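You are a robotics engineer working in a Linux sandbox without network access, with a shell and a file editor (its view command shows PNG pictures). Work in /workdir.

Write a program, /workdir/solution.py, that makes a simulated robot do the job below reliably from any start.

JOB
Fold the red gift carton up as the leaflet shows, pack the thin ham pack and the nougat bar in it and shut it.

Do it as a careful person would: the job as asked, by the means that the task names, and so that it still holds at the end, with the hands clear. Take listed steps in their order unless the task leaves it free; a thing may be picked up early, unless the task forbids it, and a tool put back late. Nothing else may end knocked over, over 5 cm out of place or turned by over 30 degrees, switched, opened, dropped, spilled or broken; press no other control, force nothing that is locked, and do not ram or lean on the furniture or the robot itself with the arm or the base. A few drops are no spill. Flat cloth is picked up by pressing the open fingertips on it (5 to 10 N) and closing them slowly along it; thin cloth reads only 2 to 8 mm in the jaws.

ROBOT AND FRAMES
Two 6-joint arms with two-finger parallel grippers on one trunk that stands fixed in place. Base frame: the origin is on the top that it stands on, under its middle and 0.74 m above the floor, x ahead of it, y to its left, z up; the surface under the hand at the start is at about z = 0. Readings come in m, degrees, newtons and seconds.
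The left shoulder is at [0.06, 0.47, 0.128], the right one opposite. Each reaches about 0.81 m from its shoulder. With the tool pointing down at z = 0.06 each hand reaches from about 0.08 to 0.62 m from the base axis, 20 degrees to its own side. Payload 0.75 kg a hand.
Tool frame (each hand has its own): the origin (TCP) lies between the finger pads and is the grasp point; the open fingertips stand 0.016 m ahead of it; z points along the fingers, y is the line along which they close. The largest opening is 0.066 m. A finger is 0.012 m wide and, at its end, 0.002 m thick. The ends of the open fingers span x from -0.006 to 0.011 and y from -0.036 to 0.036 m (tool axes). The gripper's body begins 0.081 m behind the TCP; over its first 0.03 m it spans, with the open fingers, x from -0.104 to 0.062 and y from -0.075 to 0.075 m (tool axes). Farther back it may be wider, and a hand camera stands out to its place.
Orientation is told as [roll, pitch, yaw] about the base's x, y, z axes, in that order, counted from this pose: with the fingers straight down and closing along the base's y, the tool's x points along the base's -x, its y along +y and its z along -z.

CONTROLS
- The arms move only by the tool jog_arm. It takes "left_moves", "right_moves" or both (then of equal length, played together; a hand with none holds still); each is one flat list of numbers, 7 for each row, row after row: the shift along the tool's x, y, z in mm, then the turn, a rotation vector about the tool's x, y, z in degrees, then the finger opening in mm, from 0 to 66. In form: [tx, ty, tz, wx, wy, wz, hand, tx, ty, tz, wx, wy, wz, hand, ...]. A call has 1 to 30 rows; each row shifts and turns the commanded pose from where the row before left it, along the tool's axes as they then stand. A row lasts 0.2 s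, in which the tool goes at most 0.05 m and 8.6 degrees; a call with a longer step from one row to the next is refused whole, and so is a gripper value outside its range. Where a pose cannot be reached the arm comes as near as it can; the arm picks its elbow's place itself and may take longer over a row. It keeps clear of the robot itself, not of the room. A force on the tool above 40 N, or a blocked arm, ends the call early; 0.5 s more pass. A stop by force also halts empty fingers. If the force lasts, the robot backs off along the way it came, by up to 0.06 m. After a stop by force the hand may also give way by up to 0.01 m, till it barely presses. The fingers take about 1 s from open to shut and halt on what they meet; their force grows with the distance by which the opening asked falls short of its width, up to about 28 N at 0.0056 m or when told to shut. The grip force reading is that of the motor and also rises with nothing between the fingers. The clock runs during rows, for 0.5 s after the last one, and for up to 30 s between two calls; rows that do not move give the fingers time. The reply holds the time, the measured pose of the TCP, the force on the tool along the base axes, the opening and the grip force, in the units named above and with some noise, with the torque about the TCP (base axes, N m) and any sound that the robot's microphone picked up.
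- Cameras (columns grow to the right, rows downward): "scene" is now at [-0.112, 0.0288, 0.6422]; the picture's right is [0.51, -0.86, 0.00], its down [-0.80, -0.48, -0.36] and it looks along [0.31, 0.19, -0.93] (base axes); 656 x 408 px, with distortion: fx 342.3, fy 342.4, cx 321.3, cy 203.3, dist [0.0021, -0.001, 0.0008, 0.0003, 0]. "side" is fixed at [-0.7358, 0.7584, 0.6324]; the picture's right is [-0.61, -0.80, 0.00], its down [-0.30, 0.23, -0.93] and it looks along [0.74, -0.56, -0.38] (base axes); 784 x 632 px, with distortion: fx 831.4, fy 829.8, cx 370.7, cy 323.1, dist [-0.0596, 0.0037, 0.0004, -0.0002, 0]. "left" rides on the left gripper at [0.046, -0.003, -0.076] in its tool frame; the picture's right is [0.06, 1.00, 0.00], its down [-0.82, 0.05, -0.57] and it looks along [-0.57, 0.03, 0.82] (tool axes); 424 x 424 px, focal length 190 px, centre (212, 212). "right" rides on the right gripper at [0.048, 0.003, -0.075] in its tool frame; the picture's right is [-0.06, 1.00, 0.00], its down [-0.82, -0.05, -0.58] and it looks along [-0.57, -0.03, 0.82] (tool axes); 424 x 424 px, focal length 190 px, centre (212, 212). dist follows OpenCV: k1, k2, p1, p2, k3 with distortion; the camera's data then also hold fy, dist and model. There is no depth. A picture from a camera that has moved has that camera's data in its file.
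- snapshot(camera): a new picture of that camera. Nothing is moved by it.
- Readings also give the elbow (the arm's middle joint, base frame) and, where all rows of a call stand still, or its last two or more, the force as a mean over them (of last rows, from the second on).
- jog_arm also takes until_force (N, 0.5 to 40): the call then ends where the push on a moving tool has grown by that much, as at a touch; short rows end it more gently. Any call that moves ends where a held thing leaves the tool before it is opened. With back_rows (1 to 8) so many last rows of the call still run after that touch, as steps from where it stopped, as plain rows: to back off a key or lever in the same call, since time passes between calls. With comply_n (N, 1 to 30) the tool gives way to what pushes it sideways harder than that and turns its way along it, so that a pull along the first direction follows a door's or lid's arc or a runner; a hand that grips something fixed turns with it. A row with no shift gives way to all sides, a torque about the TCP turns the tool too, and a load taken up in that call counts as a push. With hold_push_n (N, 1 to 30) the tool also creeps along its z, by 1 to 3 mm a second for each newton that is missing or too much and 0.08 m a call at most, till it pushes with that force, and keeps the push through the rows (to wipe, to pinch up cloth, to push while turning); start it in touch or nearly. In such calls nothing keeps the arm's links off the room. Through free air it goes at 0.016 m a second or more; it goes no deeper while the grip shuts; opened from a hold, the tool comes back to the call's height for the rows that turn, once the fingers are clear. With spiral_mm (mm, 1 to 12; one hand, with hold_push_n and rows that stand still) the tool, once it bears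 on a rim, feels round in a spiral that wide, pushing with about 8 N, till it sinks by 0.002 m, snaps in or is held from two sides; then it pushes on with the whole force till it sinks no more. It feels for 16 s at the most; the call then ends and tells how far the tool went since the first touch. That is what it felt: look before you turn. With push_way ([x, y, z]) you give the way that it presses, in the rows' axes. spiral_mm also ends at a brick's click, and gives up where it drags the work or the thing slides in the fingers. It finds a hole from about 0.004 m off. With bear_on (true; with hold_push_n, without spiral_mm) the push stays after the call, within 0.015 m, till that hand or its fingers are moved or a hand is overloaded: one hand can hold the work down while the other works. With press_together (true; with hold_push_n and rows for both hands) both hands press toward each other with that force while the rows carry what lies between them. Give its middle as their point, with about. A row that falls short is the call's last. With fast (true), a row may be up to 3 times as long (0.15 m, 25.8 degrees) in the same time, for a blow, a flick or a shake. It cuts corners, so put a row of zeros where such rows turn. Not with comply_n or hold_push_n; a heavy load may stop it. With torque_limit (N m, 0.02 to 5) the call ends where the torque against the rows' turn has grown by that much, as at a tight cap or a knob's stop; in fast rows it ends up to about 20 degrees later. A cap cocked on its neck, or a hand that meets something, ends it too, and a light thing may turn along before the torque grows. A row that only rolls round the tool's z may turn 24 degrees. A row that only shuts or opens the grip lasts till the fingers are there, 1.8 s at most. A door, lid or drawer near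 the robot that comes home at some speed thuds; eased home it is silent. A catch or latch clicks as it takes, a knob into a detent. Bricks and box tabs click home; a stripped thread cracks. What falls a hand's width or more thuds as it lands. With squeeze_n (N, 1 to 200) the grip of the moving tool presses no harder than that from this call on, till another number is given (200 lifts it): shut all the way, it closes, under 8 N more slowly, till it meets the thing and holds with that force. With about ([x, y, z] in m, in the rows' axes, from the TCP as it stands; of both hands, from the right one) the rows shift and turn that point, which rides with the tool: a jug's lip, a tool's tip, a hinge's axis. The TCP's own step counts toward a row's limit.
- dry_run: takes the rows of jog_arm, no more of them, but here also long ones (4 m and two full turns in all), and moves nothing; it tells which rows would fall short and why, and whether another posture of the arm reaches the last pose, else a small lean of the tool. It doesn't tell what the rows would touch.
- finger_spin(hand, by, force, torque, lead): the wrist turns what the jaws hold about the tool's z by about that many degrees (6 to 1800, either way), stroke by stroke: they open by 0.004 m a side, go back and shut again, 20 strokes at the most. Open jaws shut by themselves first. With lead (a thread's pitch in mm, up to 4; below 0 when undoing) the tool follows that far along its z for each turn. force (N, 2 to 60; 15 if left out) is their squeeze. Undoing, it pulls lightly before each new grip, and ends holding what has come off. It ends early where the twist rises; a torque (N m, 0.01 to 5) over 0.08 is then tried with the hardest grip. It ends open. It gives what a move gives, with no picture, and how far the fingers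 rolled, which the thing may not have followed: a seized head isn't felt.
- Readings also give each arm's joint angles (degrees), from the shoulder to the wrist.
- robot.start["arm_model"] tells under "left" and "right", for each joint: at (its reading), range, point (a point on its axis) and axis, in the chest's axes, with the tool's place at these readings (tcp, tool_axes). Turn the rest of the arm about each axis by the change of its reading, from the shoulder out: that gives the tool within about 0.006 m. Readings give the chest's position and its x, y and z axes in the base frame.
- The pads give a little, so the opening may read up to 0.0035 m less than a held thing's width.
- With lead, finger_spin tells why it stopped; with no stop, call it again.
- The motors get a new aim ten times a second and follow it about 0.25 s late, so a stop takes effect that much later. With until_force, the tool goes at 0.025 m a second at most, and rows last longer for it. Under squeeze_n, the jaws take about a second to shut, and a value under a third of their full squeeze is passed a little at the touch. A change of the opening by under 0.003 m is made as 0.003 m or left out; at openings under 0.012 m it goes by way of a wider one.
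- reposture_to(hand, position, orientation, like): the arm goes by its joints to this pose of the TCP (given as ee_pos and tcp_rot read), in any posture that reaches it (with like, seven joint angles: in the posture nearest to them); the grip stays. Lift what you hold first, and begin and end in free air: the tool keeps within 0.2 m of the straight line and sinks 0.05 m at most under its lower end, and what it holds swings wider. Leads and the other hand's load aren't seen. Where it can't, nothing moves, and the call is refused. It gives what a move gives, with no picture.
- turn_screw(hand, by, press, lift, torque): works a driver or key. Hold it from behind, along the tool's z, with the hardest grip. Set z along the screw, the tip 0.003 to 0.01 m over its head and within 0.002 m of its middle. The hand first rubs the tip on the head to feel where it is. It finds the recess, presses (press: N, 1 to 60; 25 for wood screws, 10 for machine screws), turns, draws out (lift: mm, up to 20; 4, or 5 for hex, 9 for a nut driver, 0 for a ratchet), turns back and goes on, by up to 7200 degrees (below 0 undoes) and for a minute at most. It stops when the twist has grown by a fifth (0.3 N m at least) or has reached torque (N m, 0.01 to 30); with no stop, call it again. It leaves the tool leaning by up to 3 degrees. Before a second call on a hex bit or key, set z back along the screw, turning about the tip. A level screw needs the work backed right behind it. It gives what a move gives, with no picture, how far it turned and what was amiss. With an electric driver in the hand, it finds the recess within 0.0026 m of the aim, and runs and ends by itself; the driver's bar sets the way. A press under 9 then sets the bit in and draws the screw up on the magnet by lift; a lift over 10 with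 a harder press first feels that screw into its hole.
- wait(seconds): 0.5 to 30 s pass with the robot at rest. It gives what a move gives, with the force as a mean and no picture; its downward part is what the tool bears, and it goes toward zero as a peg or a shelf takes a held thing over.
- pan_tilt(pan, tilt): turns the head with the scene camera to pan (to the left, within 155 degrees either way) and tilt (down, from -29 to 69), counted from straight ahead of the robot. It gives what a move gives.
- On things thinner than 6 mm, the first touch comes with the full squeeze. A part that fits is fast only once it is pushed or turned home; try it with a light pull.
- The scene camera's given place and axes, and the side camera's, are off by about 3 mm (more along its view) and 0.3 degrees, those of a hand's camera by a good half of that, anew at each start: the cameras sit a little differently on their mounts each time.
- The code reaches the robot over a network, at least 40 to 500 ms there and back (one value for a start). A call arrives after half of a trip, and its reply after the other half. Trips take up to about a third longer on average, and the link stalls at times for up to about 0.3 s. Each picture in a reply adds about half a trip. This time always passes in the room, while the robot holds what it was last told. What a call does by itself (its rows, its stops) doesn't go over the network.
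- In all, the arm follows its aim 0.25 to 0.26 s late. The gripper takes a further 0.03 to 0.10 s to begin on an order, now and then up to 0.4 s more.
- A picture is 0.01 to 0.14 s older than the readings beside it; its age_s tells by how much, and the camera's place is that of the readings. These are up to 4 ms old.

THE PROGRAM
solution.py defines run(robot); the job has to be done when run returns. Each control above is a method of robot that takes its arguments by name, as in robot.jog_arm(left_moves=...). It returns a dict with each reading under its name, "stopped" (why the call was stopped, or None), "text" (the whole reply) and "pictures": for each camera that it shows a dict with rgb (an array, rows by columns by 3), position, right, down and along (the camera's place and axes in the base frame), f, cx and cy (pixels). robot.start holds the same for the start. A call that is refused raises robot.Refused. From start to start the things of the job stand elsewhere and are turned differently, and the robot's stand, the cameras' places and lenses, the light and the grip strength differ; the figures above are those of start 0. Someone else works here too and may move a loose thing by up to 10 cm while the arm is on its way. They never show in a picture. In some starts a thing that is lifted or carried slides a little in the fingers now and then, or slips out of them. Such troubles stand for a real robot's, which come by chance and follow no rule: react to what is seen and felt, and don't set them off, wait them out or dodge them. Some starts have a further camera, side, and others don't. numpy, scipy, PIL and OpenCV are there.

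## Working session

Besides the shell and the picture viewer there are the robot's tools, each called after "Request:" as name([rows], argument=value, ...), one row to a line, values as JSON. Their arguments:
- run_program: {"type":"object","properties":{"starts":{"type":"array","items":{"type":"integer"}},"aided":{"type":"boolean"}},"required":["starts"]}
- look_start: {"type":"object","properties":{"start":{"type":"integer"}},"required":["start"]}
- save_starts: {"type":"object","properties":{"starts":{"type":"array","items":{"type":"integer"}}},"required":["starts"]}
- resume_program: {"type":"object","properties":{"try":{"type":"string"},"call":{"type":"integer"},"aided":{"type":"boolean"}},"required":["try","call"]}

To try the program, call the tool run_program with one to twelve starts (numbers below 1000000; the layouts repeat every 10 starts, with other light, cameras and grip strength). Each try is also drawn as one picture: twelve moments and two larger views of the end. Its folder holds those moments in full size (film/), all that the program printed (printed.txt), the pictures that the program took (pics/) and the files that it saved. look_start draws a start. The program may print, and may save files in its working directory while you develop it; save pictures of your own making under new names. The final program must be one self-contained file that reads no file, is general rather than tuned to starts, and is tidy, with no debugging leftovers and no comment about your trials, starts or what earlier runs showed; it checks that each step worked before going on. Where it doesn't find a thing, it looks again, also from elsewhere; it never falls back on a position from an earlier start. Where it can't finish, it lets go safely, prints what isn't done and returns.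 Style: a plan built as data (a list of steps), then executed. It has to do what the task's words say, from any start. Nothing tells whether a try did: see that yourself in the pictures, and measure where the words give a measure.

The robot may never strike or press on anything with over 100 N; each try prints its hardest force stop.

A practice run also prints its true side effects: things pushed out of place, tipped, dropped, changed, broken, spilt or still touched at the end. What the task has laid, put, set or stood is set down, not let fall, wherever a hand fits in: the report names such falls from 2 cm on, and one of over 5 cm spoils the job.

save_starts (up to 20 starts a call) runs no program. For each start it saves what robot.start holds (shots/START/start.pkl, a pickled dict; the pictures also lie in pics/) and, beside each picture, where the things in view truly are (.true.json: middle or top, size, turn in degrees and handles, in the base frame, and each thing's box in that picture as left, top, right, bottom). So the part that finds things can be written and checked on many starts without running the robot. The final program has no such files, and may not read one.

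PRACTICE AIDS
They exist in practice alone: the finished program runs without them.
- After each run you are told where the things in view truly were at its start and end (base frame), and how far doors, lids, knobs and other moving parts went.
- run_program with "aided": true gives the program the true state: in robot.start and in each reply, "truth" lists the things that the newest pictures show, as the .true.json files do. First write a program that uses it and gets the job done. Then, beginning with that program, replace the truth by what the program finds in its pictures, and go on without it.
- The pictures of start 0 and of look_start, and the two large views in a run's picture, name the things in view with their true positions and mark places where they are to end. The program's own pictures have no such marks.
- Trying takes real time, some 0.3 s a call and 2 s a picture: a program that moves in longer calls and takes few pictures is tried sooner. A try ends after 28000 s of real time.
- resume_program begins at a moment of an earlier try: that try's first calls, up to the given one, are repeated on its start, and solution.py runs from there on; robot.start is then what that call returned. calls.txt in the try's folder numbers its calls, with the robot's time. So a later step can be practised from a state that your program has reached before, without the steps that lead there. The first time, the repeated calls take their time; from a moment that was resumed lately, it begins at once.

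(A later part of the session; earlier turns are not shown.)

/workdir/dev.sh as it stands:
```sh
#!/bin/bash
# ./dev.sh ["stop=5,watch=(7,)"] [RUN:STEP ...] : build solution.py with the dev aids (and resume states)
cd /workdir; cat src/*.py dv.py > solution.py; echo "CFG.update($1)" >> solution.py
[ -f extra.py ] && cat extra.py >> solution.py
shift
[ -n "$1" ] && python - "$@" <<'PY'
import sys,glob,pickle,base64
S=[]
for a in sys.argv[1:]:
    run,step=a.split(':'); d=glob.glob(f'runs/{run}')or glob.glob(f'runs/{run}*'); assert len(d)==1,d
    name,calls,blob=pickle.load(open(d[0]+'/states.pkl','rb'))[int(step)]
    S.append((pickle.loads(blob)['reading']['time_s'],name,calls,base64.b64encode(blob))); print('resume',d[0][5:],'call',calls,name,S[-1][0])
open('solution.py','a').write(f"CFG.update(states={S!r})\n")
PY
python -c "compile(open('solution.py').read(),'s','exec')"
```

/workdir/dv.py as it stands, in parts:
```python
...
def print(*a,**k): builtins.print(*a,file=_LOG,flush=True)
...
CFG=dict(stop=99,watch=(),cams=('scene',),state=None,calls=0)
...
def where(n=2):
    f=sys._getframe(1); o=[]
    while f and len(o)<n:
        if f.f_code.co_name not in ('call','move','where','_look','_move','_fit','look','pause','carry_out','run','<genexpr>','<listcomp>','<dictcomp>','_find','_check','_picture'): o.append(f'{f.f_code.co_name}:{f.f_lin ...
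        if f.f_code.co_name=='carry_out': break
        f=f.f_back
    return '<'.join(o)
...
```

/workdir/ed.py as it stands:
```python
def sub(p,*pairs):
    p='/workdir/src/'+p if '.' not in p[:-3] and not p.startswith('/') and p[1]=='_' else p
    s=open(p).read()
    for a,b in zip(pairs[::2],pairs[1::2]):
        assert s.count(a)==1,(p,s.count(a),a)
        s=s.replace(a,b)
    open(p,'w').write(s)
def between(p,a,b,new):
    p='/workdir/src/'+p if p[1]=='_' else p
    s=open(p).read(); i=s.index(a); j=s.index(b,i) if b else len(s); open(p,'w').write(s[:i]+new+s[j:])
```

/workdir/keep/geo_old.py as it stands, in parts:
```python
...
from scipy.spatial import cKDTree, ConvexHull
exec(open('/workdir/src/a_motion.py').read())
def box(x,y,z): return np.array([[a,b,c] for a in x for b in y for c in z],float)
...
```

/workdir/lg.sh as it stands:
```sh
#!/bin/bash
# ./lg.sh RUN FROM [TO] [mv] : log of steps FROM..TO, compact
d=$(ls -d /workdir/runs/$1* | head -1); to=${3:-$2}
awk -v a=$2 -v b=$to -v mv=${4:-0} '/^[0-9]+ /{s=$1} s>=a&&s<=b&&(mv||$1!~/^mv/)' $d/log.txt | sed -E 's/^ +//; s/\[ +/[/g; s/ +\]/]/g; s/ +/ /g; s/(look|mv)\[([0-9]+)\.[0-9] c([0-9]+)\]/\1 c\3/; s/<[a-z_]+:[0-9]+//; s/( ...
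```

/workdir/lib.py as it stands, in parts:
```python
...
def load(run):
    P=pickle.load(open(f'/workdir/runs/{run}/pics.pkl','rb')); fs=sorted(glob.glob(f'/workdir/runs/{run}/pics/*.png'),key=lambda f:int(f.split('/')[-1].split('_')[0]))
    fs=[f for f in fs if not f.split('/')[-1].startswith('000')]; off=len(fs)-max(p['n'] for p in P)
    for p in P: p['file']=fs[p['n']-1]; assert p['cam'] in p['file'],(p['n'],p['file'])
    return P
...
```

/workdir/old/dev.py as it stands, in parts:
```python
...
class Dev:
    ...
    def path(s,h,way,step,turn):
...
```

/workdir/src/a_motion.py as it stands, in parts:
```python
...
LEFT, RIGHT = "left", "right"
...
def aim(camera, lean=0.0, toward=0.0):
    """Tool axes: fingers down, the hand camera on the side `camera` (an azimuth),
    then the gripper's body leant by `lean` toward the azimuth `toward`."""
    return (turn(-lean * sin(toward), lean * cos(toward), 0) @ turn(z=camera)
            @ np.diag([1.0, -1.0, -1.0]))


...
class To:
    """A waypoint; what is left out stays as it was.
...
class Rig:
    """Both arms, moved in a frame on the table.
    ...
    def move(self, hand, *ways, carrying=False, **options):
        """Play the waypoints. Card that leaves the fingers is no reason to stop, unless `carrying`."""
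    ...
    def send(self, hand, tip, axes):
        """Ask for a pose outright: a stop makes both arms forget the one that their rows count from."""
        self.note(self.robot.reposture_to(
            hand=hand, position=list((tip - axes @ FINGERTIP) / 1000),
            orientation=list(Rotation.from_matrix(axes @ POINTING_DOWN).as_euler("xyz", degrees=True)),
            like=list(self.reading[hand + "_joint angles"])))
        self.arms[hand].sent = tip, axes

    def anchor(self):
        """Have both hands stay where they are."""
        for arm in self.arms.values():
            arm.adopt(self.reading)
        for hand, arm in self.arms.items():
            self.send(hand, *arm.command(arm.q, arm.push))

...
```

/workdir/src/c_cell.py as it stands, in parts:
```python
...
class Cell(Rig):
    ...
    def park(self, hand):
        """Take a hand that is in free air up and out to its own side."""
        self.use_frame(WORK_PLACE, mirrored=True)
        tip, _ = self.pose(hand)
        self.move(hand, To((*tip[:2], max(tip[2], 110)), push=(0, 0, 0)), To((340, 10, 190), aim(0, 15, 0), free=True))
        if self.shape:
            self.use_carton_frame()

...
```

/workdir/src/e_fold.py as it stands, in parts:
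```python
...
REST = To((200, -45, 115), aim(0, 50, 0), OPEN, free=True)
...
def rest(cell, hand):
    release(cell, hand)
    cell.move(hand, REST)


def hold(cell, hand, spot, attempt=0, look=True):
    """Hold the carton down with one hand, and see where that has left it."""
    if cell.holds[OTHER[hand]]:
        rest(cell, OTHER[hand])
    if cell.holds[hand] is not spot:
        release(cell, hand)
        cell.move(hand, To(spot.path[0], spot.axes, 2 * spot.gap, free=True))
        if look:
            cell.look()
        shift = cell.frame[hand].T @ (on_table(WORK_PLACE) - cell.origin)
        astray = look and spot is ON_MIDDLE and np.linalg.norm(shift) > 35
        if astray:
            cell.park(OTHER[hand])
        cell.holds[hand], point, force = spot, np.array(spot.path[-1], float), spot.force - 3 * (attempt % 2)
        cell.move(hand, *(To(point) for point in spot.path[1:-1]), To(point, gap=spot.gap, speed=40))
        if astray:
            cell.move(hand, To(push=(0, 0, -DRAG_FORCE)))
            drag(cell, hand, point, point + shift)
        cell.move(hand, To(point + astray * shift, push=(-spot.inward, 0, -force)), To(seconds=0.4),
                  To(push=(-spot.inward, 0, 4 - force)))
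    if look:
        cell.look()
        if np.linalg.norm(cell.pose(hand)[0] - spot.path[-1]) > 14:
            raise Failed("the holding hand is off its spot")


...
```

```bash
cd /workdir && grep -E "^[0-9]+ |rest:.* r to|!!|park.* r to" runs/070_start43/log.txt | sed 's/|H.*F[0-9]*//; s/ *mv\[[0-9.]* //' | cut -c1-150 | sed -n 1,90p
```

```text
0 find the blank [0.0 c0 cpu0]
c5] park:785<find_blank:813 r to[340.  10. 190.] e[ 0.3 -0.5 -0.3] F[-0.  2.  1.] w66.0 
1 calibrate roughly [11.4 c6 cpu1]
c32] park:785<sight_blank:844 r to[340.  10. 190.] e[-0.5 -0.6 -2.1] F[-1.  2. -0.] w66.0 
2 put the nougat bar aside [97.1 c34 cpu5]
c51] park:785<put_aside:1007 r to[340.  10. 190.] e[ 0.   0.4 -1.5] F[ 1. -2. -2.] w39.4 
3 put the ham pack aside [137.1 c52 cpu9]
4 slide the blank between the arms [137.1 c54 cpu11]
c75] park:785<lift_off:1038 r to[340.  10. 190.] e[-0.8 -0.3 -1.6] F[-1.  3.  2.] w0.0 
5 calibrate finely [242.2 c88 cpu12]
c137] park:785<sight_blank:844 r to[340.  10. 190.] e[-0.3 -0.6 -1.2] F[-1.  4.  1.] w64.0 
6 crease the back wall's hinge [394.5 c139 cpu17]
7 raise the front wall [427.1 c151 cpu17]
c161] rest:1135<raise_front_wall:1223 r to[200. -45. 115.] e[ 1.2 -0.2 -2. ] F[-1.  2.  0.] w66.0  
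8 raise the back wall [463.8 c162 cpu18]
c181] rest:1135<raise_back_wall:1247 r to[200. -45. 115.] e[ 0.9 -0.6 -2.6] F[-1.  2. -0.] w65.7  
9 fold the right back ear in [529.1 c182 cpu18]
c193] rest:1135<fold_ear:1269 r to[200. -45. 115.] e[ 2.1 -0.6 -4. ] F[-0.  4. -2.] w64.5  
10 fold the right front ear in [559.8 c194 cpu19]
c200] rest:1135<fold_ear:1269 r to[200. -45. 115.] e[ 0.5 -1.  -4.7] F[-0. -0. -2.] w63.6  
11 lift the right end flap [577.5 c201 cpu19]
c211] park:785<withdraw:1562 r to[340.  10. 190.] e[-0.2 -0.5 -3.3] F[-0.  0. -2.] w48.9  
12 close the right end [639.5 c223 cpu20]
      !! 678.3 jog_arm close_end:1344 heard: click 
c243] rest:1135<close_end:1347 r to[200. -45. 115.] e[-0.9  0.9 -3.9] F[-2.  3. -0.] w64.0  lid=8 
13 lean the lid back [692.1 c244 cpu21]
14 fold the left back ear in [732.2 c258 cpu22]
15 fold the left front ear in [752.0 c265 cpu23]
16 lift the left end flap [770.2 c272 cpu23]
17 close the left end [790.0 c279 cpu23]
      !! 828.9 jog_arm close_end:1344 heard: click 
18 fold the left wing [843.9 c300 cpu24]
19 fold the right wing [878.0 c313 cpu25]
c314] release:1130<rest:1134 r to[120. -50. 100.] e[ 1.2 -1.8 -4.5] F[-3.  1.  0.] w0.0 
c315] rest:1135<hold:1141 r to[200. -45. 115.] e[ 0.8  0.  -4.7] F[-2.  3. -1.] w66.0 
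c326] rest:1135<fold_wing:1419 r to[200. -45. 115.] e[ 1.6 -0.1 -4.7] F[-1.  3. -2.] w66.0  
20 fold the tuck flap [918.6 c327 cpu25]
c339] rest:1135<bend_lid:1395 r to[200. -45. 115.] e[ 1.3  0.9 -3.2] F[-2.  2.  1.] w63.9  
21 pack the ham [953.5 c341 cpu26]
c344] park:785<pack:1453 r to[340.  10. 190.] e[ 1.2 -0.1 -3.9] F[ 1.  0. -2.] w63.9 
c370] park:785<withdraw:1562 r to[340.  10. 190.] e[ 1.2  1.  -1.9] F[-0.  3.  1.] w63.9 
c372] park:785<pack:1453 r to[340.  10. 190.] e[ 1.1  0.2 -2.2] F[ 1.  0. -2.] w63.9 
22 pack the nougat [1037.0 c379 cpu29]
c381] park:785<pack:1453 r to[340.  10. 190.] e[ 0.9 -0.3 -3.2] F[0. 3. 1.] w63.9 
c401] park:785<leave:1441 r to[340.  10. 190.] e[-0.7  2.4 -3.6] F[-1.  1. -1.] w39.9 
23 shut the lid [1075.2 c401 cpu33]
c420] rest:1135<shut_lid:1511 r to[200. -45. 115.] e[ 1.3  1.6 -3.6] F[-1.  3. -0.] w64.2 
c430] park:785<withdraw:1562 r to[340.  10. 190.] e[ 0.8  1.6 -3.1] F[ 1. -2. -1.] w64.2 
c449] rest:1135<shut_lid:1511 r to[200. -45. 115.] e[ 0.2  0.5 -4.5] F[-1.  3.  0.] w65.1 
c459] park:785<withdraw:1562 r to[340.  10. 190.] e[ 1.2  1.  -2.8] F[-0.  1. -1.] w65.1 
c478] rest:1135<shut_lid:1511 r to[200. -45. 115.] e[ 1.1  0.3 -3.7] F[-2.  5. -0.] w65.7  Lbe=89
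c488] park:785<withdraw:1562 r to[340.  10. 190.] e[ 1.4  1.2 -2.5] F[ 0.  0. -2.] w65.7 
c507] rest:1135<shut_lid:1511 r to[200. -45. 115.] e[ 0.8  0.8 -3. ] F[-1.  2.  0.] w64.0 
c517] park:785<withdraw:1562 r to[340.  10. 190.] e[ 0.5  1.6 -3. ] F[-1.  0. -2.] w64.0 
c536] rest:1135<shut_lid:1511 r to[200. -45. 115.] e[-0.1  0.1 -1.4] F[0. 2. 0.] w65.4 
c546] park:785<withdraw:1562 r to[340.  10. 190.] e[ 0.9  0.6 -0. ] F[ 0.  0. -2.] w65.4 
```

```bash
cd /workdir && for d in runs/070_start*; do echo -n "$d: "; grep -E "rest:.* r to" $d/log.txt | sed 's/.* e\[\([^]]*\)\].*/\1/' | awk '{printf "%s ", $3}'; echo -n " | L "; grep -E "rest:.* l to" $d/log.txt | sed 's/.* e\[\([^]]*\)\].*/\1/' | awk '{printf "%s ", $3}'; echo; done
```

```text
runs/070_start32: 1. 3. 1. 1. 2. -0.2 0.9 2. 2. -0.2  | L -1.2 0.9 2. 1. 2. -0. 2. -2.2 -2.8 -0.5 
runs/070_start42: 3. 4. 3. 3. 2. -4.5 -3.2 3. 3. -3.  | L -1.1 -2. 1. 1. 1. -0. 2. -0.8 -4.4 -1.5 
runs/070_start43: 2. 3. 2. 2. 2. -4.5 -4.7 2. 2. -3.6 -4.5 -3.7 -3. -1.4  | L -2.4 -0.1 2. 1. 1. -0. 2. -0.3 -1.9 -1.2 -0.6 -1.8 -2.2 -0.6 -3.8 -3.6 0.2 -2.9 -0.5 -1.2 -3.1 -1.6 
runs/070_start44: 2. 4. 3. 2. 5. -0.7 -0.4 2. 3. -1.4  | L -2.6 -0.2 1. 1. 1. -1. 2. -0.9 -1.8 -0.8 
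runs/070_start45: 3. 3. 3. 3. 3. -1.5 -0.3 3. 3. 0.4  | L -1.7 -1.6 1. 1. 1. -1. 1. -0.9 0.1 -1.9 
runs/070_start49: 3. 5. 3. 3.  | L 
runs/070_start50: 2. 3. 2. 2.  | L 
runs/070_start51: 2. 3. 3. 3. 2. 2. 2.2 1.5 2. 3. 1.  | L -3.8 -2.2 1. 1. 1. 0. 2. -1.5 -3.2 -1.6 
runs/070_start55: 3. 4. 4. 3. 3. -6.2 -4.5 3. 4. -1.7  | L -3.8 -1.8 1. 1. 2. -1. 1. -1.1 -1.9 -2.6 
runs/070_start56: 3. 4. 3. 3. 3. -1.2 -1.1 3. 3. -1.  | L -2.8 -1.3 1. 1. 1. -1. 1. -2.3 -3.6 -3.3 
runs/070_start57: 3. 5. 3. 3. 3. -1. -1. 3. 3. -0.5  | L -0.4 0.3 1. 1. 1. -0. 1. -1.8 -0.9 -1.4 
runs/070_start69: 2. 5. 2. 2.  | L 
```

```bash
cd /workdir && cat > /tmp/t.py <<'EOF'
import pickle,glob,numpy as np
np.set_printoptions(precision=2,suppress=True,linewidth=220)
for d in sorted(glob.glob('runs/070_start*')):
    T=pickle.load(open(d+'/trk.pkl','rb'))
    for hand in ('right','left'):
        o=[]
        for lo,hi in ((0,1),(2,5),(6,10),(11,17),(18,23)):
            E=np.array([t[4]-t[3] for t in T if t[0]==hand and lo<=t[1]<=hi and t[2].split(':')[0] in ('rest','park','sight_blank','release','leave')])
            if len(E): o.append(' '.join(f'{v:5.2f}' for v in np.median(E,0)[[1,2,4]]))
        print(d[-2:],hand[0],' | '.join(o))
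EOF
python - < /tmp/t.py
```

```text
32 r  0.16 -0.04 -0.05 | -0.06 -0.25  0.10 |  0.26 -0.24 -0.18 |  0.36 -0.37 -0.10 |  0.22 -0.31 -0.12
32 l  0.12  0.05 -0.08 |  0.31  0.04 -0.10 | -0.13  0.35 -0.47 |  0.47 -0.15 -0.27 |  0.32  0.02 -0.43
42 r  0.17  0.23 -0.07 |  0.16  0.03 -0.18 |  0.58 -0.08 -0.06 |  0.47 -0.01 -0.31 |  0.35  0.33 -0.40
42 l -0.03  0.02 -0.14 | -0.07  0.28  0.01 |  0.05  0.52 -0.38 |  0.19  0.12 -0.01 |  0.42 -0.01  0.11
43 r  0.14  0.22 -0.14 |  0.24  0.10 -0.14 |  0.23  0.41 -0.20 |  0.42  0.49 -0.48 |  0.45  0.18 -0.24
43 l  0.03 -0.05 -0.05 |  0.21 -0.22  0.12 | -0.07  0.18 -0.14 |  0.05 -0.08  0.10 |  0.33 -0.33 -0.19
44 r  0.03  0.08 -0.10 |  0.12 -0.08  0.08 |  0.31 -0.02 -0.15 |  0.17 -0.18 -0.08 |  0.02 -0.04 -0.17
44 l  0.04  0.11 -0.10 |  0.41 -0.41  0.13 |  0.60 -0.56  0.15 |  0.52 -0.47 -0.20 |  0.24 -0.10  0.09
45 r  0.10  0.07  0.08 | -0.07 -0.05  0.02 | -0.30  0.10  0.06 |  0.08 -0.17  0.09 | -0.10  0.14  0.01
45 l  0.03  0.12 -0.24 |  0.22  0.07 -0.10 | -0.01  0.24 -0.39 |  0.29  0.02 -0.20 |  0.04 -0.00  0.00
49 r  0.23 -0.18  0.08 | -0.10 -0.07  0.12 | -0.17 -0.11  0.18 |  0.05 -0.25  0.26
49 l -0.01  0.04  0.10 |  0.14  0.00 -0.03 |  0.17 -0.19  0.08 |  0.15 -0.08 -0.16
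50 r -0.00  0.09 -0.08 |  0.17 -0.10  0.09 |  0.12 -0.07  0.19 |  0.07 -0.11  0.35
50 l  0.01  0.01 -0.07 |  0.04  0.05  0.08 | -0.03  0.42 -0.46 | -0.04  0.17 -0.08
51 r  0.15  0.06 -0.09 |  0.23 -0.17 -0.02 |  0.06 -0.23 -0.21 |  0.05 -0.41  0.22 |  0.05 -0.46  0.30
51 l  0.09 -0.07 -0.17 |  0.34 -0.09 -0.21 |  0.22  0.36 -0.39 |  0.22  0.21 -0.25 | -0.09  0.50 -0.17
55 r  0.06  0.15 -0.00 |  0.36  0.05 -0.39 |  0.61  0.19 -0.42 |  0.39  0.49 -0.96 |  0.61  0.51 -0.59
55 l  0.03  0.09 -0.12 |  0.14  0.09 -0.04 |  0.29  0.10 -0.19 |  0.03  0.45 -0.08 | -0.07  0.46 -0.07
56 r  0.24 -0.18  0.07 |  0.37 -0.30  0.08 |  0.31 -0.18 -0.13 |  0.29 -0.36 -0.02 |  0.45 -0.43 -0.13
56 l  0.17 -0.08  0.02 |  0.17  0.05 -0.09 |  0.35 -0.12 -0.12 |  0.29  0.16 -0.23 |  0.02  0.53 -0.33
57 r  0.14  0.21 -0.04 |  0.29  0.08 -0.16 |  0.23  0.07 -0.12 |  0.21 -0.04 -0.20 |  0.08 -0.05 -0.06
57 l  0.17 -0.16  0.09 | -0.03  0.21 -0.04 | -0.05  0.35 -0.18 | -0.12  0.28 -0.01 |  0.07  0.17 -0.25
69 r  0.12 -0.02 -0.04 |  0.07 -0.29  0.34 | -0.10 -0.18  0.30 | -0.06 -0.39  0.51
69 l -0.04  0.04 -0.03 |  0.21 -0.25  0.05 |  0.35 -0.43  0.35 |  0.42 -0.56  0.47
```

```bash
cd /workdir && python - <<'EOF'
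from ed import *
sub('a_motion.py','''    def anchor(self):
''','''    def settle(self, hand, *ways):
        """Move through free air, and there clear the small errors that the rows have added up."""
        self.move(hand, *ways)
        self.send(hand, *self.arms[hand].sent)

    def anchor(self):
''')
sub('c_cell.py','''        self.move(hand, To((*tip[:2], max(tip[2], 110)), push=(0, 0, 0)), To((340, 10, 190), aim(0, 15, 0), free=True))
''','''        self.settle(hand, To((*tip[:2], max(tip[2], 110)), push=(0, 0, 0)), To((340, 10, 190), aim(0, 15, 0), free=True))
''')
sub('e_fold.py','''    cell.move(hand, REST)
''','''    cell.settle(hand, REST)
''','''        cell.move(hand, To(spot.path[0], spot.axes, 2 * spot.gap, free=True))
''','''        cell.settle(hand, To(spot.path[0], spot.axes, 2 * spot.gap, free=True))
''')
sub('/workdir/dv.py',"'_check','_picture')","'_check','_picture','settle')")
EOF
cat > extra.py <<'EOF'
def hook(cell,i):
    for hand in (RIGHT,LEFT):
        for k in range(2):
            cell.move(hand,To((200,-45,150),aim(0,50,0),free=True)); cell.move(hand,REST); t=cell.robot.t
            cell.send(hand,*cell.arms[hand].sent); print('  sent',cell.robot.t-t); cell.move(hand,To(seconds=.4))
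        cell.park(hand)
CFG['hook']=hook
EOF
./dev.sh "watch=(23,),cams=('side',),attempts=2" 070_start43:23; rm extra.py
```

```text
resume 070_start43 call 401 shut the lid 1075.2
```

Request:
resume_program(try="070_start43", call=401, aided=true)

```text
start 43: the program ran to its end; ended at 1197 s after 83 calls; force stops 0; side effects: none; picture: runs/074_start43/film.png
truly, at the start (base frame, m): red gift carton middle [0.29, 0.275, 0.002], turned -149.0 degrees; thin ham pack middle [0.204, 0.503, 0.009], turned -162.0 degrees; red gift carton inside top [0.292, 0.271, 0.003], turned -149.0 degrees; nougat bar middle [0.098, -0.103, 0.008], turned 176.0 degrees; barrel lid middle [0.31, -0.405, 0.014], turned -90.0 degrees; sealing ring middle [0.31, -0.49, 0.005], turned -90.0 degrees; nozzle holder middle [0.312, -0.572, 0.016], turned -80.0 degrees; red gift carton left front ear middle [0.34, 0.386, 0.002], turned to -0.0 degrees (shut 90.0, open 0.0); red gift carton front wall middle [0.253, 0.334, 0.002], turned to 0.0 degrees (shut 90.0, open 0.0); round nozzle middle [0.215, -0.437, 0.029], turned -90.0 degrees; star nozzle middle [0.215, -0.502, 0.029], turned -90.0 degrees; red gift carton left outer wall middle [0.386, 0.333, 0.002], turned to -0.0 degrees (shut 90.0, open 0.0); red gift carton left wall top middle [0.411, 0.349, 0.002], turned to -0.0 degrees (shut 90.0, open 0.0); nozzle block middle [0.215, -0.532, 0.027], turned -90.0 degrees; red gift carton left back ear middle [0.411, 0.269, 0.002], turned to 0.0 degrees (shut 90.0, open 0.0); red gift carton back wall middle [0.326, 0.215, 0.002], turned to -0.0 degrees (shut 90.0, open 0.0)
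truly, at the end (base frame, m): barrel lid middle [0.31, -0.405, 0.014], turned -90.0 degrees; round nozzle middle [0.215, -0.437, 0.029], turned -90.0 degrees; sealing ring middle [0.31, -0.49, 0.005], turned -90.0 degrees; star nozzle middle [0.215, -0.502, 0.029], turned -90.0 degrees; red gift carton right wall top middle [0.312, -0.108, 0.054], turned to 93.4 degrees (shut 90.0, open 0.0); nozzle block middle [0.215, -0.532, 0.027], turned -90.0 degrees; red gift carton right outer wall middle [0.312, -0.112, 0.028], turned to 89.5 degrees (shut 90.0, open 0.0); red gift carton right inner wall middle [0.312, -0.105, 0.028], turned to 85.8 degrees (shut 90.0, open 0.0); nozzle holder middle [0.312, -0.572, 0.016], turned -80.0 degrees; flat nozzle middle [0.215, -0.567, 0.029], turned -90.0 degrees; red gift carton left wall top middle [0.304, 0.057, 0.054], turned to 93.7 degrees (shut 90.0, open 0.0); red gift carton left outer wall middle [0.303, 0.06, 0.028], turned to 89.5 degrees (shut 90.0, open 0.0); red gift carton left inner wall middle [0.304, 0.053, 0.028], turned to 85.5 degrees (shut 90.0, open 0.0); red gift carton lid middle [0.308, -0.026, 0.052], turned to 91.5 degrees (shut 90.0, open 0.0); red gift carton back wall middle [0.35, -0.024, 0.028], turned to 91.4 degrees (shut 90.0, open 0.0); red gift carton front wall middle [0.264, -0.028, 0.028], turned to 89.0 degrees (shut 90.0, open 0.0)
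truly, parts that move: red gift carton left front ear turns from 90 (shut) to 0 (open) degrees: -0 at the start, -26.8 to 158.6 on the way, 89.3 at the end; red gift carton front wall turns from 90 (shut) to 0 (open) degrees: 0 at the start, 0 to 145.8 on the way, 89 at the end; red gift carton left outer wall turns from 90 (shut) to 0 (open) degrees: -0 at the start, -0.2 to 90.6 on the way, 89.5 at the end; red gift carton left wall top turns from 90 (shut) to 0 (open) degrees: -0 at the start, -0.1 to 98.9 on the way, 93.7 at the end; red gift carton left back ear turns from 90 (shut) to 0 (open) degrees: 0 at the start, -4 to 155.2 on the way, 89.3 at the end; red gift carton back wall turns from 90 (shut) to 0 (open) degrees: -0 at the start, -0 to 91.5 on the way, 91.4 at the end; red gift carton left inner wall turns from 90 (shut) to 0 (open) degrees: -0 at the start, -0 to 109.4 on the way, 85.5 at the end; red gift carton right front ear turns from 90 (shut) to 0 (open) degrees: -0 at the start, -26.8 to 152.1 on the way, 89.3 at the end
```

```bash
cd /workdir; W=170 ./lg.sh 074_start43 23 23 1 | grep -v "release\|withdraw" | head -70
```

```text
23 shut the lid [1075.2 c401 cpu0]
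c403 hook:1707<<module>:74 r to[200 -45 150] e[2.9 0.9 -4.9] F[-0 3 -0] w39.9 F=89 B=89 lid=-32 tuck=45 Rfe=89 Rbe=89 Ro=90 Rt=94 Ri=86 Rw=90
c405 hook:1707<<module>:74 r to[200 -45 115] e[1.8 -1.1 -3.9] F[1 -0 1] w66.0 
sent 1.099999999999909
c408 hook:1708<<module>:74 r to[200 -45 115] e[0.4 -2.2 -4.7] F[1 1 -1] w66.0 
c410 hook:1707<<module>:74 r to[200 -45 150] e[0.1 -0.6 -0] F[1 -1 -1] w66.0 
c412 hook:1707<<module>:74 r to[200 -45 115] e[0 -0.4 -0.8] F[1 1 1] w66.0 
sent 1.099999999999909
c415 hook:1708<<module>:74 r to[200 -45 115] e[0 -0.7 -1.7] F[0 1 1] w66.0 
c416 park:790 r to[340 10 190] e[-1.2 -1 -0.7] F[-0 1 -2] w66.0 
c419 hook:1707<<module>:74 l to[200 -45 150] e[-2.2 -0.1 -0.4] F[-1 1 1] w44.9 Lfe=89 Lbe=89 Lo=90 Lt=82 Li=97 Lw=92
c421 hook:1707<<module>:74 l to[200 -45 115] e[-1.8 -1.1 -0.1] F[-1 1 2] w65.5 
sent 1.099999999999909
c424 hook:1708<<module>:74 l to[200 -45 115] e[-1.5 -2.5 -1.2] F[-1 -1 1] w65.5 
c426 hook:1707<<module>:74 l to[200 -45 150] e[-1.2 -3.5 -3.2] F[-0 -1 -3] w65.5 
c428 hook:1707<<module>:74 l to[200 -45 115] e[-1.5 -2.2 0.9] F[-1 0 1] w65.5 
sent 1.099999999999909
c431 hook:1708<<module>:74 l to[200 -45 115] e[-1 -2.2 -0.5] F[1 0 2] w65.5 
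c432 park:790 l to[340 10 190] e[-0.8 -1.4 -0.9] F[-1 0 -2] w65.5 
c434 rest:1140 l to[200 -45 115] e[-0.9 0.2 -0.7] F[1 1 1] w65.5 
c437 hold:1149 l to[135 -30 95] e[0.6 0.1 -0.9] F[3 -2 0] w24.0 
look c439 hold:1151 err[0.5 -2.9 0.2] n171/0.85 ~B:89 ~lid:-34 
c441 hold:1157 l to[81 -15 51] e[-1.4 -1.2 0.3] F[4 -2 3] w12.3 moved[5 0.8 1]
c443 hold:1161 l to[81 -15 51] e[-1.8 -0.9 -2] F[6 -2 21] w14.3 Lt=94 Li=86
look c444 hold:1164 err[0 -3.6 -0.3] n175/0.90 ~B:89 ~lid:-33 
c446 shut_lid:1502 r to[20 112 102] e[0.4 1.6 -3] F[3 -5 0] w0.0 |H e[-2 -1 -2] F21
c448 shut_lid:1503 r to[20 -2 95] e[-0.1 1.2 -0.8] F[4 -3 2] w0.0 B=91 lid=48 |H e[-2 -1 -2] F19
c450 shut_lid:1506 r to[20 -19 113] e[2.2 2.9 -1.6] F[-5 8 0] w50.3 lid=46 |H e[-3 -1 -2] F18
c452 shut_lid:1507 r to[20 -23 99] e[-0.6 -4.5 -0.3] F[-4 3 2] w44.1 lid=51 tuck=54 |H e[-3 -1 -2] F19
c454 shut_lid:1508 r to[20 -14 91] e[-0.3 -7 -3] F[-2 -3 4] w29.8 lid=56 tuck=109 |H e[-3 -1 -2] F18
c456 shut_lid:1509 r to[20 -23 70] e[-0.1 -3.3 -5.3] F[-1 -5 4] w29.7 lid=76 |H e[-3 -1 -2] F19
c458 shut_lid:1510 r to[20 -36 82] e[-0.5 -0.8 -1.8] F[3 -1 2] w47.5 lid=73 tuck=100 |H e[-3 -1 -2] F19
c460 rest:1140 l to[200 -45 115] e[-0.4 -0.1 -1.9] F[-3 2 -1] w65.8 B=90
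c463 shut_lid:1512 r to[20 -40 63] e[0.5 -1 -3.4] F[1 -0 10] w47.3 B=92 lid=92 tuck=88
c466 shut_lid:1515 r to[150 -30 130] e[-1.6 -0.2 -0.6] F[-2 2 1] w47.5 
c467 rest:1140 r to[200 -45 115] e[0.9 -1.2 -0.1] F[-2 3 -0] w65.5 
look c472 check_fold:1171 err[-1.6 -4.4 0.2] n343/0.82 ~B:91 ~lid:92 
look c475 check_fold:1171 err[-1.7 -4.4 0.2] n322/0.78 ~B:91 ~lid:92 ~tuck:89 
c478 park:790 l to[340 10 190] e[0 -0 0] F[0 -2 -2] w65.8 
c482 park:790 r to[340 10 190] e[-0.1 0.7 0] F[2 -2 -2] w65.5 
DONE 1196.7 {'F': 89, 'B': 92, 'lid': 92, 'tuck': 88, 'Rfe': 89, 'Rbe': 89, 'Ro': 90, 'Rt': 94, 'Ri': 86, 'Rw': 90, 'Lfe': 89, 'Lbe': 89, 'Lo': 90, 'Lt': 94, 'Li': 86, 'L
```

```bash
cd /workdir
python geo.py -q | tail -2; ./dev.sh "hands=0"
```

```text
([], 652, 243, array([87.3, 20.2, 23.9, 45.1, 16.3, 11.1]))
```

Request:
run_program(starts=[100,101,102,103,104,105,106,107,108,109,113,119], aided=true)

```text
start 100: the program ran to its end; ended at 1279 s after 466 calls; force stops 0; side effects: none; picture: runs/075_start100/film.png
truly, at the start (base frame, m): red gift carton middle [0.316, 0.006, 0.002], turned -80.0 degrees; thin ham pack middle [0.217, 0.285, 0.009], turned -9.0 degrees; red gift carton inside top [0.32, 0.006, 0.003], turned -80.0 degrees; nougat bar middle [0.104, -0.055, 0.008], turned 67.0 degrees; red gift carton right outer wall middle [0.336, -0.105, 0.002], turned to -0.0 degrees (shut 90.0, open 0.0); red gift carton right back ear middle [0.401, -0.082, 0.002], turned to 0.0 degrees (shut 90.0, open 0.0); red gift carton right wall top middle [0.341, -0.135, 0.002], turned to -0.0 degrees (shut 90.0, open 0.0); red gift carton back wall middle [0.385, 0.018, 0.002], turned to -0.0 degrees (shut 90.0, open 0.0); red gift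 carton right front ear middle [0.267, -0.106, 0.002], turned to -0.0 degrees (shut 90.0, open 0.0); red gift carton right inner wall middle [0.346, -0.163, 0.002], turned to -0.0 degrees (shut 90.0, open 0.0); red gift carton front wall middle [0.247, -0.007, 0.002], turned to 0.0 degrees (shut 90.0, open 0.0); red gift carton right lid wing middle [0.469, -0.062, 0.002], turned to 0.0 degrees (shut 90.0, open 0.0); red gift carton lid middle [0.452, 0.03, 0.002], turned to -0.0 degrees (shut 90.0, open 0.0); red gift carton left back ear middle [0.365, 0.117, 0.002], turned to 0.0 degrees (shut 90.0, open 0.0); red gift carton left inner wall middle [0.286, 0.174, 0.002], turned to -0.0 degrees (shut 90.0, open 0.0); red gift carton left outer wall middle [0.296, 0.116, 0.002], turned to -0.0 degrees (shut 90.0, open 0.0)
truly, at the end (base frame, m): red gift carton middle [0.305, 0.001, 0.002], turned -86.0 degrees; thin ham pack middle [0.308, 0.006, 0.012], turned -87.0 degrees; red gift carton inside top [0.309, 0.001, 0.003], turned -86.0 degrees; nougat bar middle [0.308, 0.001, 0.028], turned 94.0 degrees; barrel lid middle [0.31, -0.455, 0.014], turned -90.0 degrees; round nozzle middle [0.215, -0.488, 0.029], turned -90.0 degrees; sealing ring middle [0.31, -0.54, 0.005], turned -90.0 degrees; star nozzle middle [0.215, -0.553, 0.029], turned -90.0 degrees; red gift carton left wall top middle [0.3, 0.083, 0.054], turned to 93.1 degrees (shut 90.0, open 0.0); red gift carton right wall top middle [0.311, -0.082, 0.054], turned to 93.2 degrees (shut 90.0, open 0.0); red gift carton left outer wall middle [0.3, 0.087, 0.028], turned to 89.5 degrees (shut 90.0, open 0.0); red gift carton right outer wall middle [0.311, -0.085, 0.028], turned to 89.5 degrees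 (shut 90.0, open 0.0); red gift carton left back ear middle [0.324, 0.085, 0.026], turned to 89.3 degrees (shut 90.0, open 0.0); red gift carton left inner wall middle [0.3, 0.08, 0.028], turned to 86.1 degrees (shut 90.0, open 0.0); red gift carton left front ear middle [0.274, 0.082, 0.027], turned to 89.3 degrees (shut 90.0, open 0.0); red gift carton right front ear middle [0.285, -0.083, 0.027], turned to 89.3 degrees (shut 90.0, open 0.0)
truly, parts that move: red gift carton right outer wall turns from 90 (shut) to 0 (open) degrees: -0 at the start, -0 to 90.5 on the way, 89.5 at the end; red gift carton right back ear turns from 90 (shut) to 0 (open) degrees: 0 at the start, -1.1 to 157.7 on the way, 89.3 at the end; red gift carton right wall top turns from 90 (shut) to 0 (open) degrees: -0 at the start, -0.1 to 95.2 on the way, 93.2 at the end; red gift carton back wall turns from 90 (shut) to 0 (open) degrees: -0 at the start, -0 to 91.5 on the way, 91.4 at the end; red gift carton right front ear turns from 90 (shut) to 0 (open) degrees: -0 at the start, -21.4 to 155 on the way, 89.3 at the end; red gift carton right inner wall turns from 90 (shut) to 0 (open) degrees: -0 at the start, -1.1 to 109.7 on the way, 86 at the end; red gift carton front wall turns from 90 (shut) to 0 (open) degrees: 0 at the start, 0 to 143.8 on the way, 89 at the end; red gift carton right lid wing turns from 90 (shut) to 0 (open) degrees: 0 at the start, 0 to 161.6 on the way, 94.7 at the end

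start 101: the program ran to its end; ended at 1140 s after 470 calls; force stops 0; side effects: none; picture: runs/075_start101/film.png
truly, at the start (base frame, m): red gift carton middle [0.255, 0.159, 0.002], turned -147.0 degrees; thin ham pack middle [0.17, 0.354, 0.009], turned -167.0 degrees; red gift carton inside top [0.257, 0.156, 0.003], turned -147.0 degrees; nougat bar middle [0.089, -0.177, 0.008], turned 37.0 degrees; barrel lid middle [0.31, -0.405, 0.014], turned -90.0 degrees; sealing ring middle [0.31, -0.49, 0.005], turned -90.0 degrees; nozzle holder middle [0.312, -0.572, 0.016], turned -80.0 degrees; round nozzle middle [0.215, -0.437, 0.029], turned -90.0 degrees; star nozzle middle [0.215, -0.502, 0.029], turned -90.0 degrees; nozzle block middle [0.215, -0.532, 0.027], turned -90.0 degrees; flat nozzle middle [0.215, -0.567, 0.029], turned -90.0 degrees; red gift carton left front ear middle [0.301, 0.271, 0.002], turned to -0.0 degrees (shut 90.0, open 0.0); red gift carton left outer wall middle [0.349, 0.221, 0.002], turned to -0.0 degrees (shut 90.0, open 0.0); red gift carton left wall top middle [0.374, 0.237, 0.002], turned to -0.0 degrees (shut 90.0, open 0.0); red gift carton front wall middle [0.216, 0.217, 0.002], turned to 0.0 degrees (shut 90.0, open 0.0); red gift carton left inner wall middle [0.398, 0.253, 0.002], turned to -0.0 degrees (shut 90.0, open 0.0)
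truly, at the end (base frame, m): red gift carton middle [0.303, -0.013, 0.002], turned -81.0 degrees; thin ham pack middle [0.306, -0.018, 0.012], turned 98.0 degrees; red gift carton inside top [0.307, -0.013, 0.003], turned -81.0 degrees; nougat bar middle [0.305, -0.011, 0.028], turned 98.0 degrees; barrel lid middle [0.31, -0.405, 0.014], turned -90.0 degrees; round nozzle middle [0.215, -0.437, 0.029], turned -90.0 degrees; sealing ring middle [0.31, -0.49, 0.005], turned -90.0 degrees; star nozzle middle [0.215, -0.502, 0.029], turned -90.0 degrees; nozzle block middle [0.215, -0.532, 0.027], turned -90.0 degrees; red gift carton right wall top middle [0.315, -0.095, 0.054], turned to 93.6 degrees (shut 90.0, open 0.0); nozzle holder middle [0.312, -0.572, 0.016], turned -80.0 degrees; red gift carton right outer wall middle [0.315, -0.098, 0.028], turned to 89.5 degrees (shut 90.0, open 0.0); red gift carton right front ear middle [0.29, -0.099, 0.027], turned to 89.3 degrees (shut 90.0, open 0.0); flat nozzle middle [0.215, -0.567, 0.029], turned -90.0 degrees; red gift carton right inner wall middle [0.314, -0.091, 0.028], turned to 85.6 degrees (shut 90.0, open 0.0); red gift carton right lid wing middle [0.315, -0.086, 0.034], turned to 90.8 degrees (shut 90.0, open 0.0)
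truly, parts that move: red gift carton left front ear turns from 90 (shut) to 0 (open) degrees: -0 at the start, -20.7 to 158.7 on the way, 89.3 at the end; red gift carton left outer wall turns from 90 (shut) to 0 (open) degrees: -0 at the start, -0.1 to 90.5 on the way, 89.5 at the end; red gift carton left wall top turns from 90 (shut) to 0 (open) degrees: -0 at the start, -0.1 to 99 on the way, 93.5 at the end; red gift carton front wall turns from 90 (shut) to 0 (open) degrees: 0 at the start, 0 to 143.6 on the way, 89 at the end; red gift carton left inner wall turns from 90 (shut) to 0 (open) degrees: -0 at the start, -0 to 109.4 on the way, 85.7 at the end; red gift carton left back ear turns from 90 (shut) to 0 (open) degrees: 0 at the start, -4.3 to 157.4 on the way, 89.3 at the end; red gift carton right front ear turns from 90 (shut) to 0 (open) degrees: -0 at the start, -20.7 to 161.1 on the way, 89.3 at the end; red gift carton right outer wall turns from 90 (shut) to 0 (open) degrees: -0 at the start, -0 to 90.5 on the way, 89.5 at the end

start 102: the program ran to its end; ended at 1163 s after 471 calls; force stops 0; side effects: none; picture: runs/075_start102/film.png
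truly, at the start (base frame, m): red gift carton middle [0.17, 0.224, 0.002], turned -43.0 degrees; thin ham pack middle [0.202, 0.451, 0.009], turned 166.0 degrees; red gift carton inside top [0.173, 0.227, 0.003], turned -43.0 degrees; nougat bar middle [0.043, -0.119, 0.008], turned -24.0 degrees; red gift carton right inner wall middle [0.295, 0.106, 0.002], turned to -0.0 degrees (shut 90.0, open 0.0); red gift carton right wall top middle [0.274, 0.126, 0.002], turned to -0.0 degrees (shut 90.0, open 0.0); red gift carton right front ear middle [0.197, 0.105, 0.002], turned to -0.0 degrees (shut 90.0, open 0.0); red gift carton right outer wall middle [0.252, 0.147, 0.002], turned to -0.0 degrees (shut 90.0, open 0.0); red gift carton right back ear middle [0.29, 0.204, 0.002], turned to 0.0 degrees (shut 90.0, open 0.0); red gift carton tuck flap middle [0.309, 0.372, 0.002], turned to -0.0 degrees (shut 90.0, open 0.0); red gift carton front wall middle [0.122, 0.173, 0.002], turned to 0.0 degrees (shut 90.0, open 0.0); red gift carton lid middle [0.265, 0.325, 0.002], turned to -0.0 degrees (shut 90.0, open 0.0); red gift carton left lid wing middle [0.197, 0.388, 0.002], turned to 0.0 degrees (shut 90.0, open 0.0); red gift carton right lid wing middle [0.333, 0.261, 0.002], turned to 0.0 degrees (shut 90.0, open 0.0); red gift carton back wall middle [0.218, 0.275, 0.002], turned to -0.0 degrees (shut 90.0, open 0.0); red gift carton left back ear middle [0.143, 0.343, 0.002], turned to 0.0 degrees (shut 90.0, open 0.0)
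truly, at the end (base frame, m): red gift carton middle [0.303, -0.008, 0.002], turned -86.0 degrees; thin ham pack middle [0.306, -0.013, 0.012], turned 94.0 degrees; red gift carton inside top [0.307, -0.008, 0.003], turned -86.0 degrees; nougat bar middle [0.306, -0.01, 0.028], turned -87.0 degrees; barrel lid middle [0.31, -0.405, 0.014], turned -90.0 degrees; round nozzle middle [0.215, -0.437, 0.029], turned -90.0 degrees; sealing ring middle [0.31, -0.49, 0.005], turned -90.0 degrees; star nozzle middle [0.215, -0.502, 0.029], turned -90.0 degrees; nozzle block middle [0.215, -0.532, 0.027], turned -90.0 degrees; red gift carton right wall top middle [0.309, -0.091, 0.054], turned to 93.5 degrees (shut 90.0, open 0.0); nozzle holder middle [0.312, -0.572, 0.016], turned -80.0 degrees; flat nozzle middle [0.215, -0.567, 0.029], turned -90.0 degrees; red gift carton right outer wall middle [0.31, -0.094, 0.028], turned to 89.5 degrees (shut 90.0, open 0.0); red gift carton left wall top middle [0.298, 0.074, 0.054], turned to 93.2 degrees (shut 90.0, open 0.0); red gift carton right front ear middle [0.284, -0.093, 0.027], turned to 89.3 degrees (shut 90.0, open 0.0); red gift carton right back ear middle [0.334, -0.089, 0.026], turned to 89.3 degrees (shut 90.0, open 0.0)
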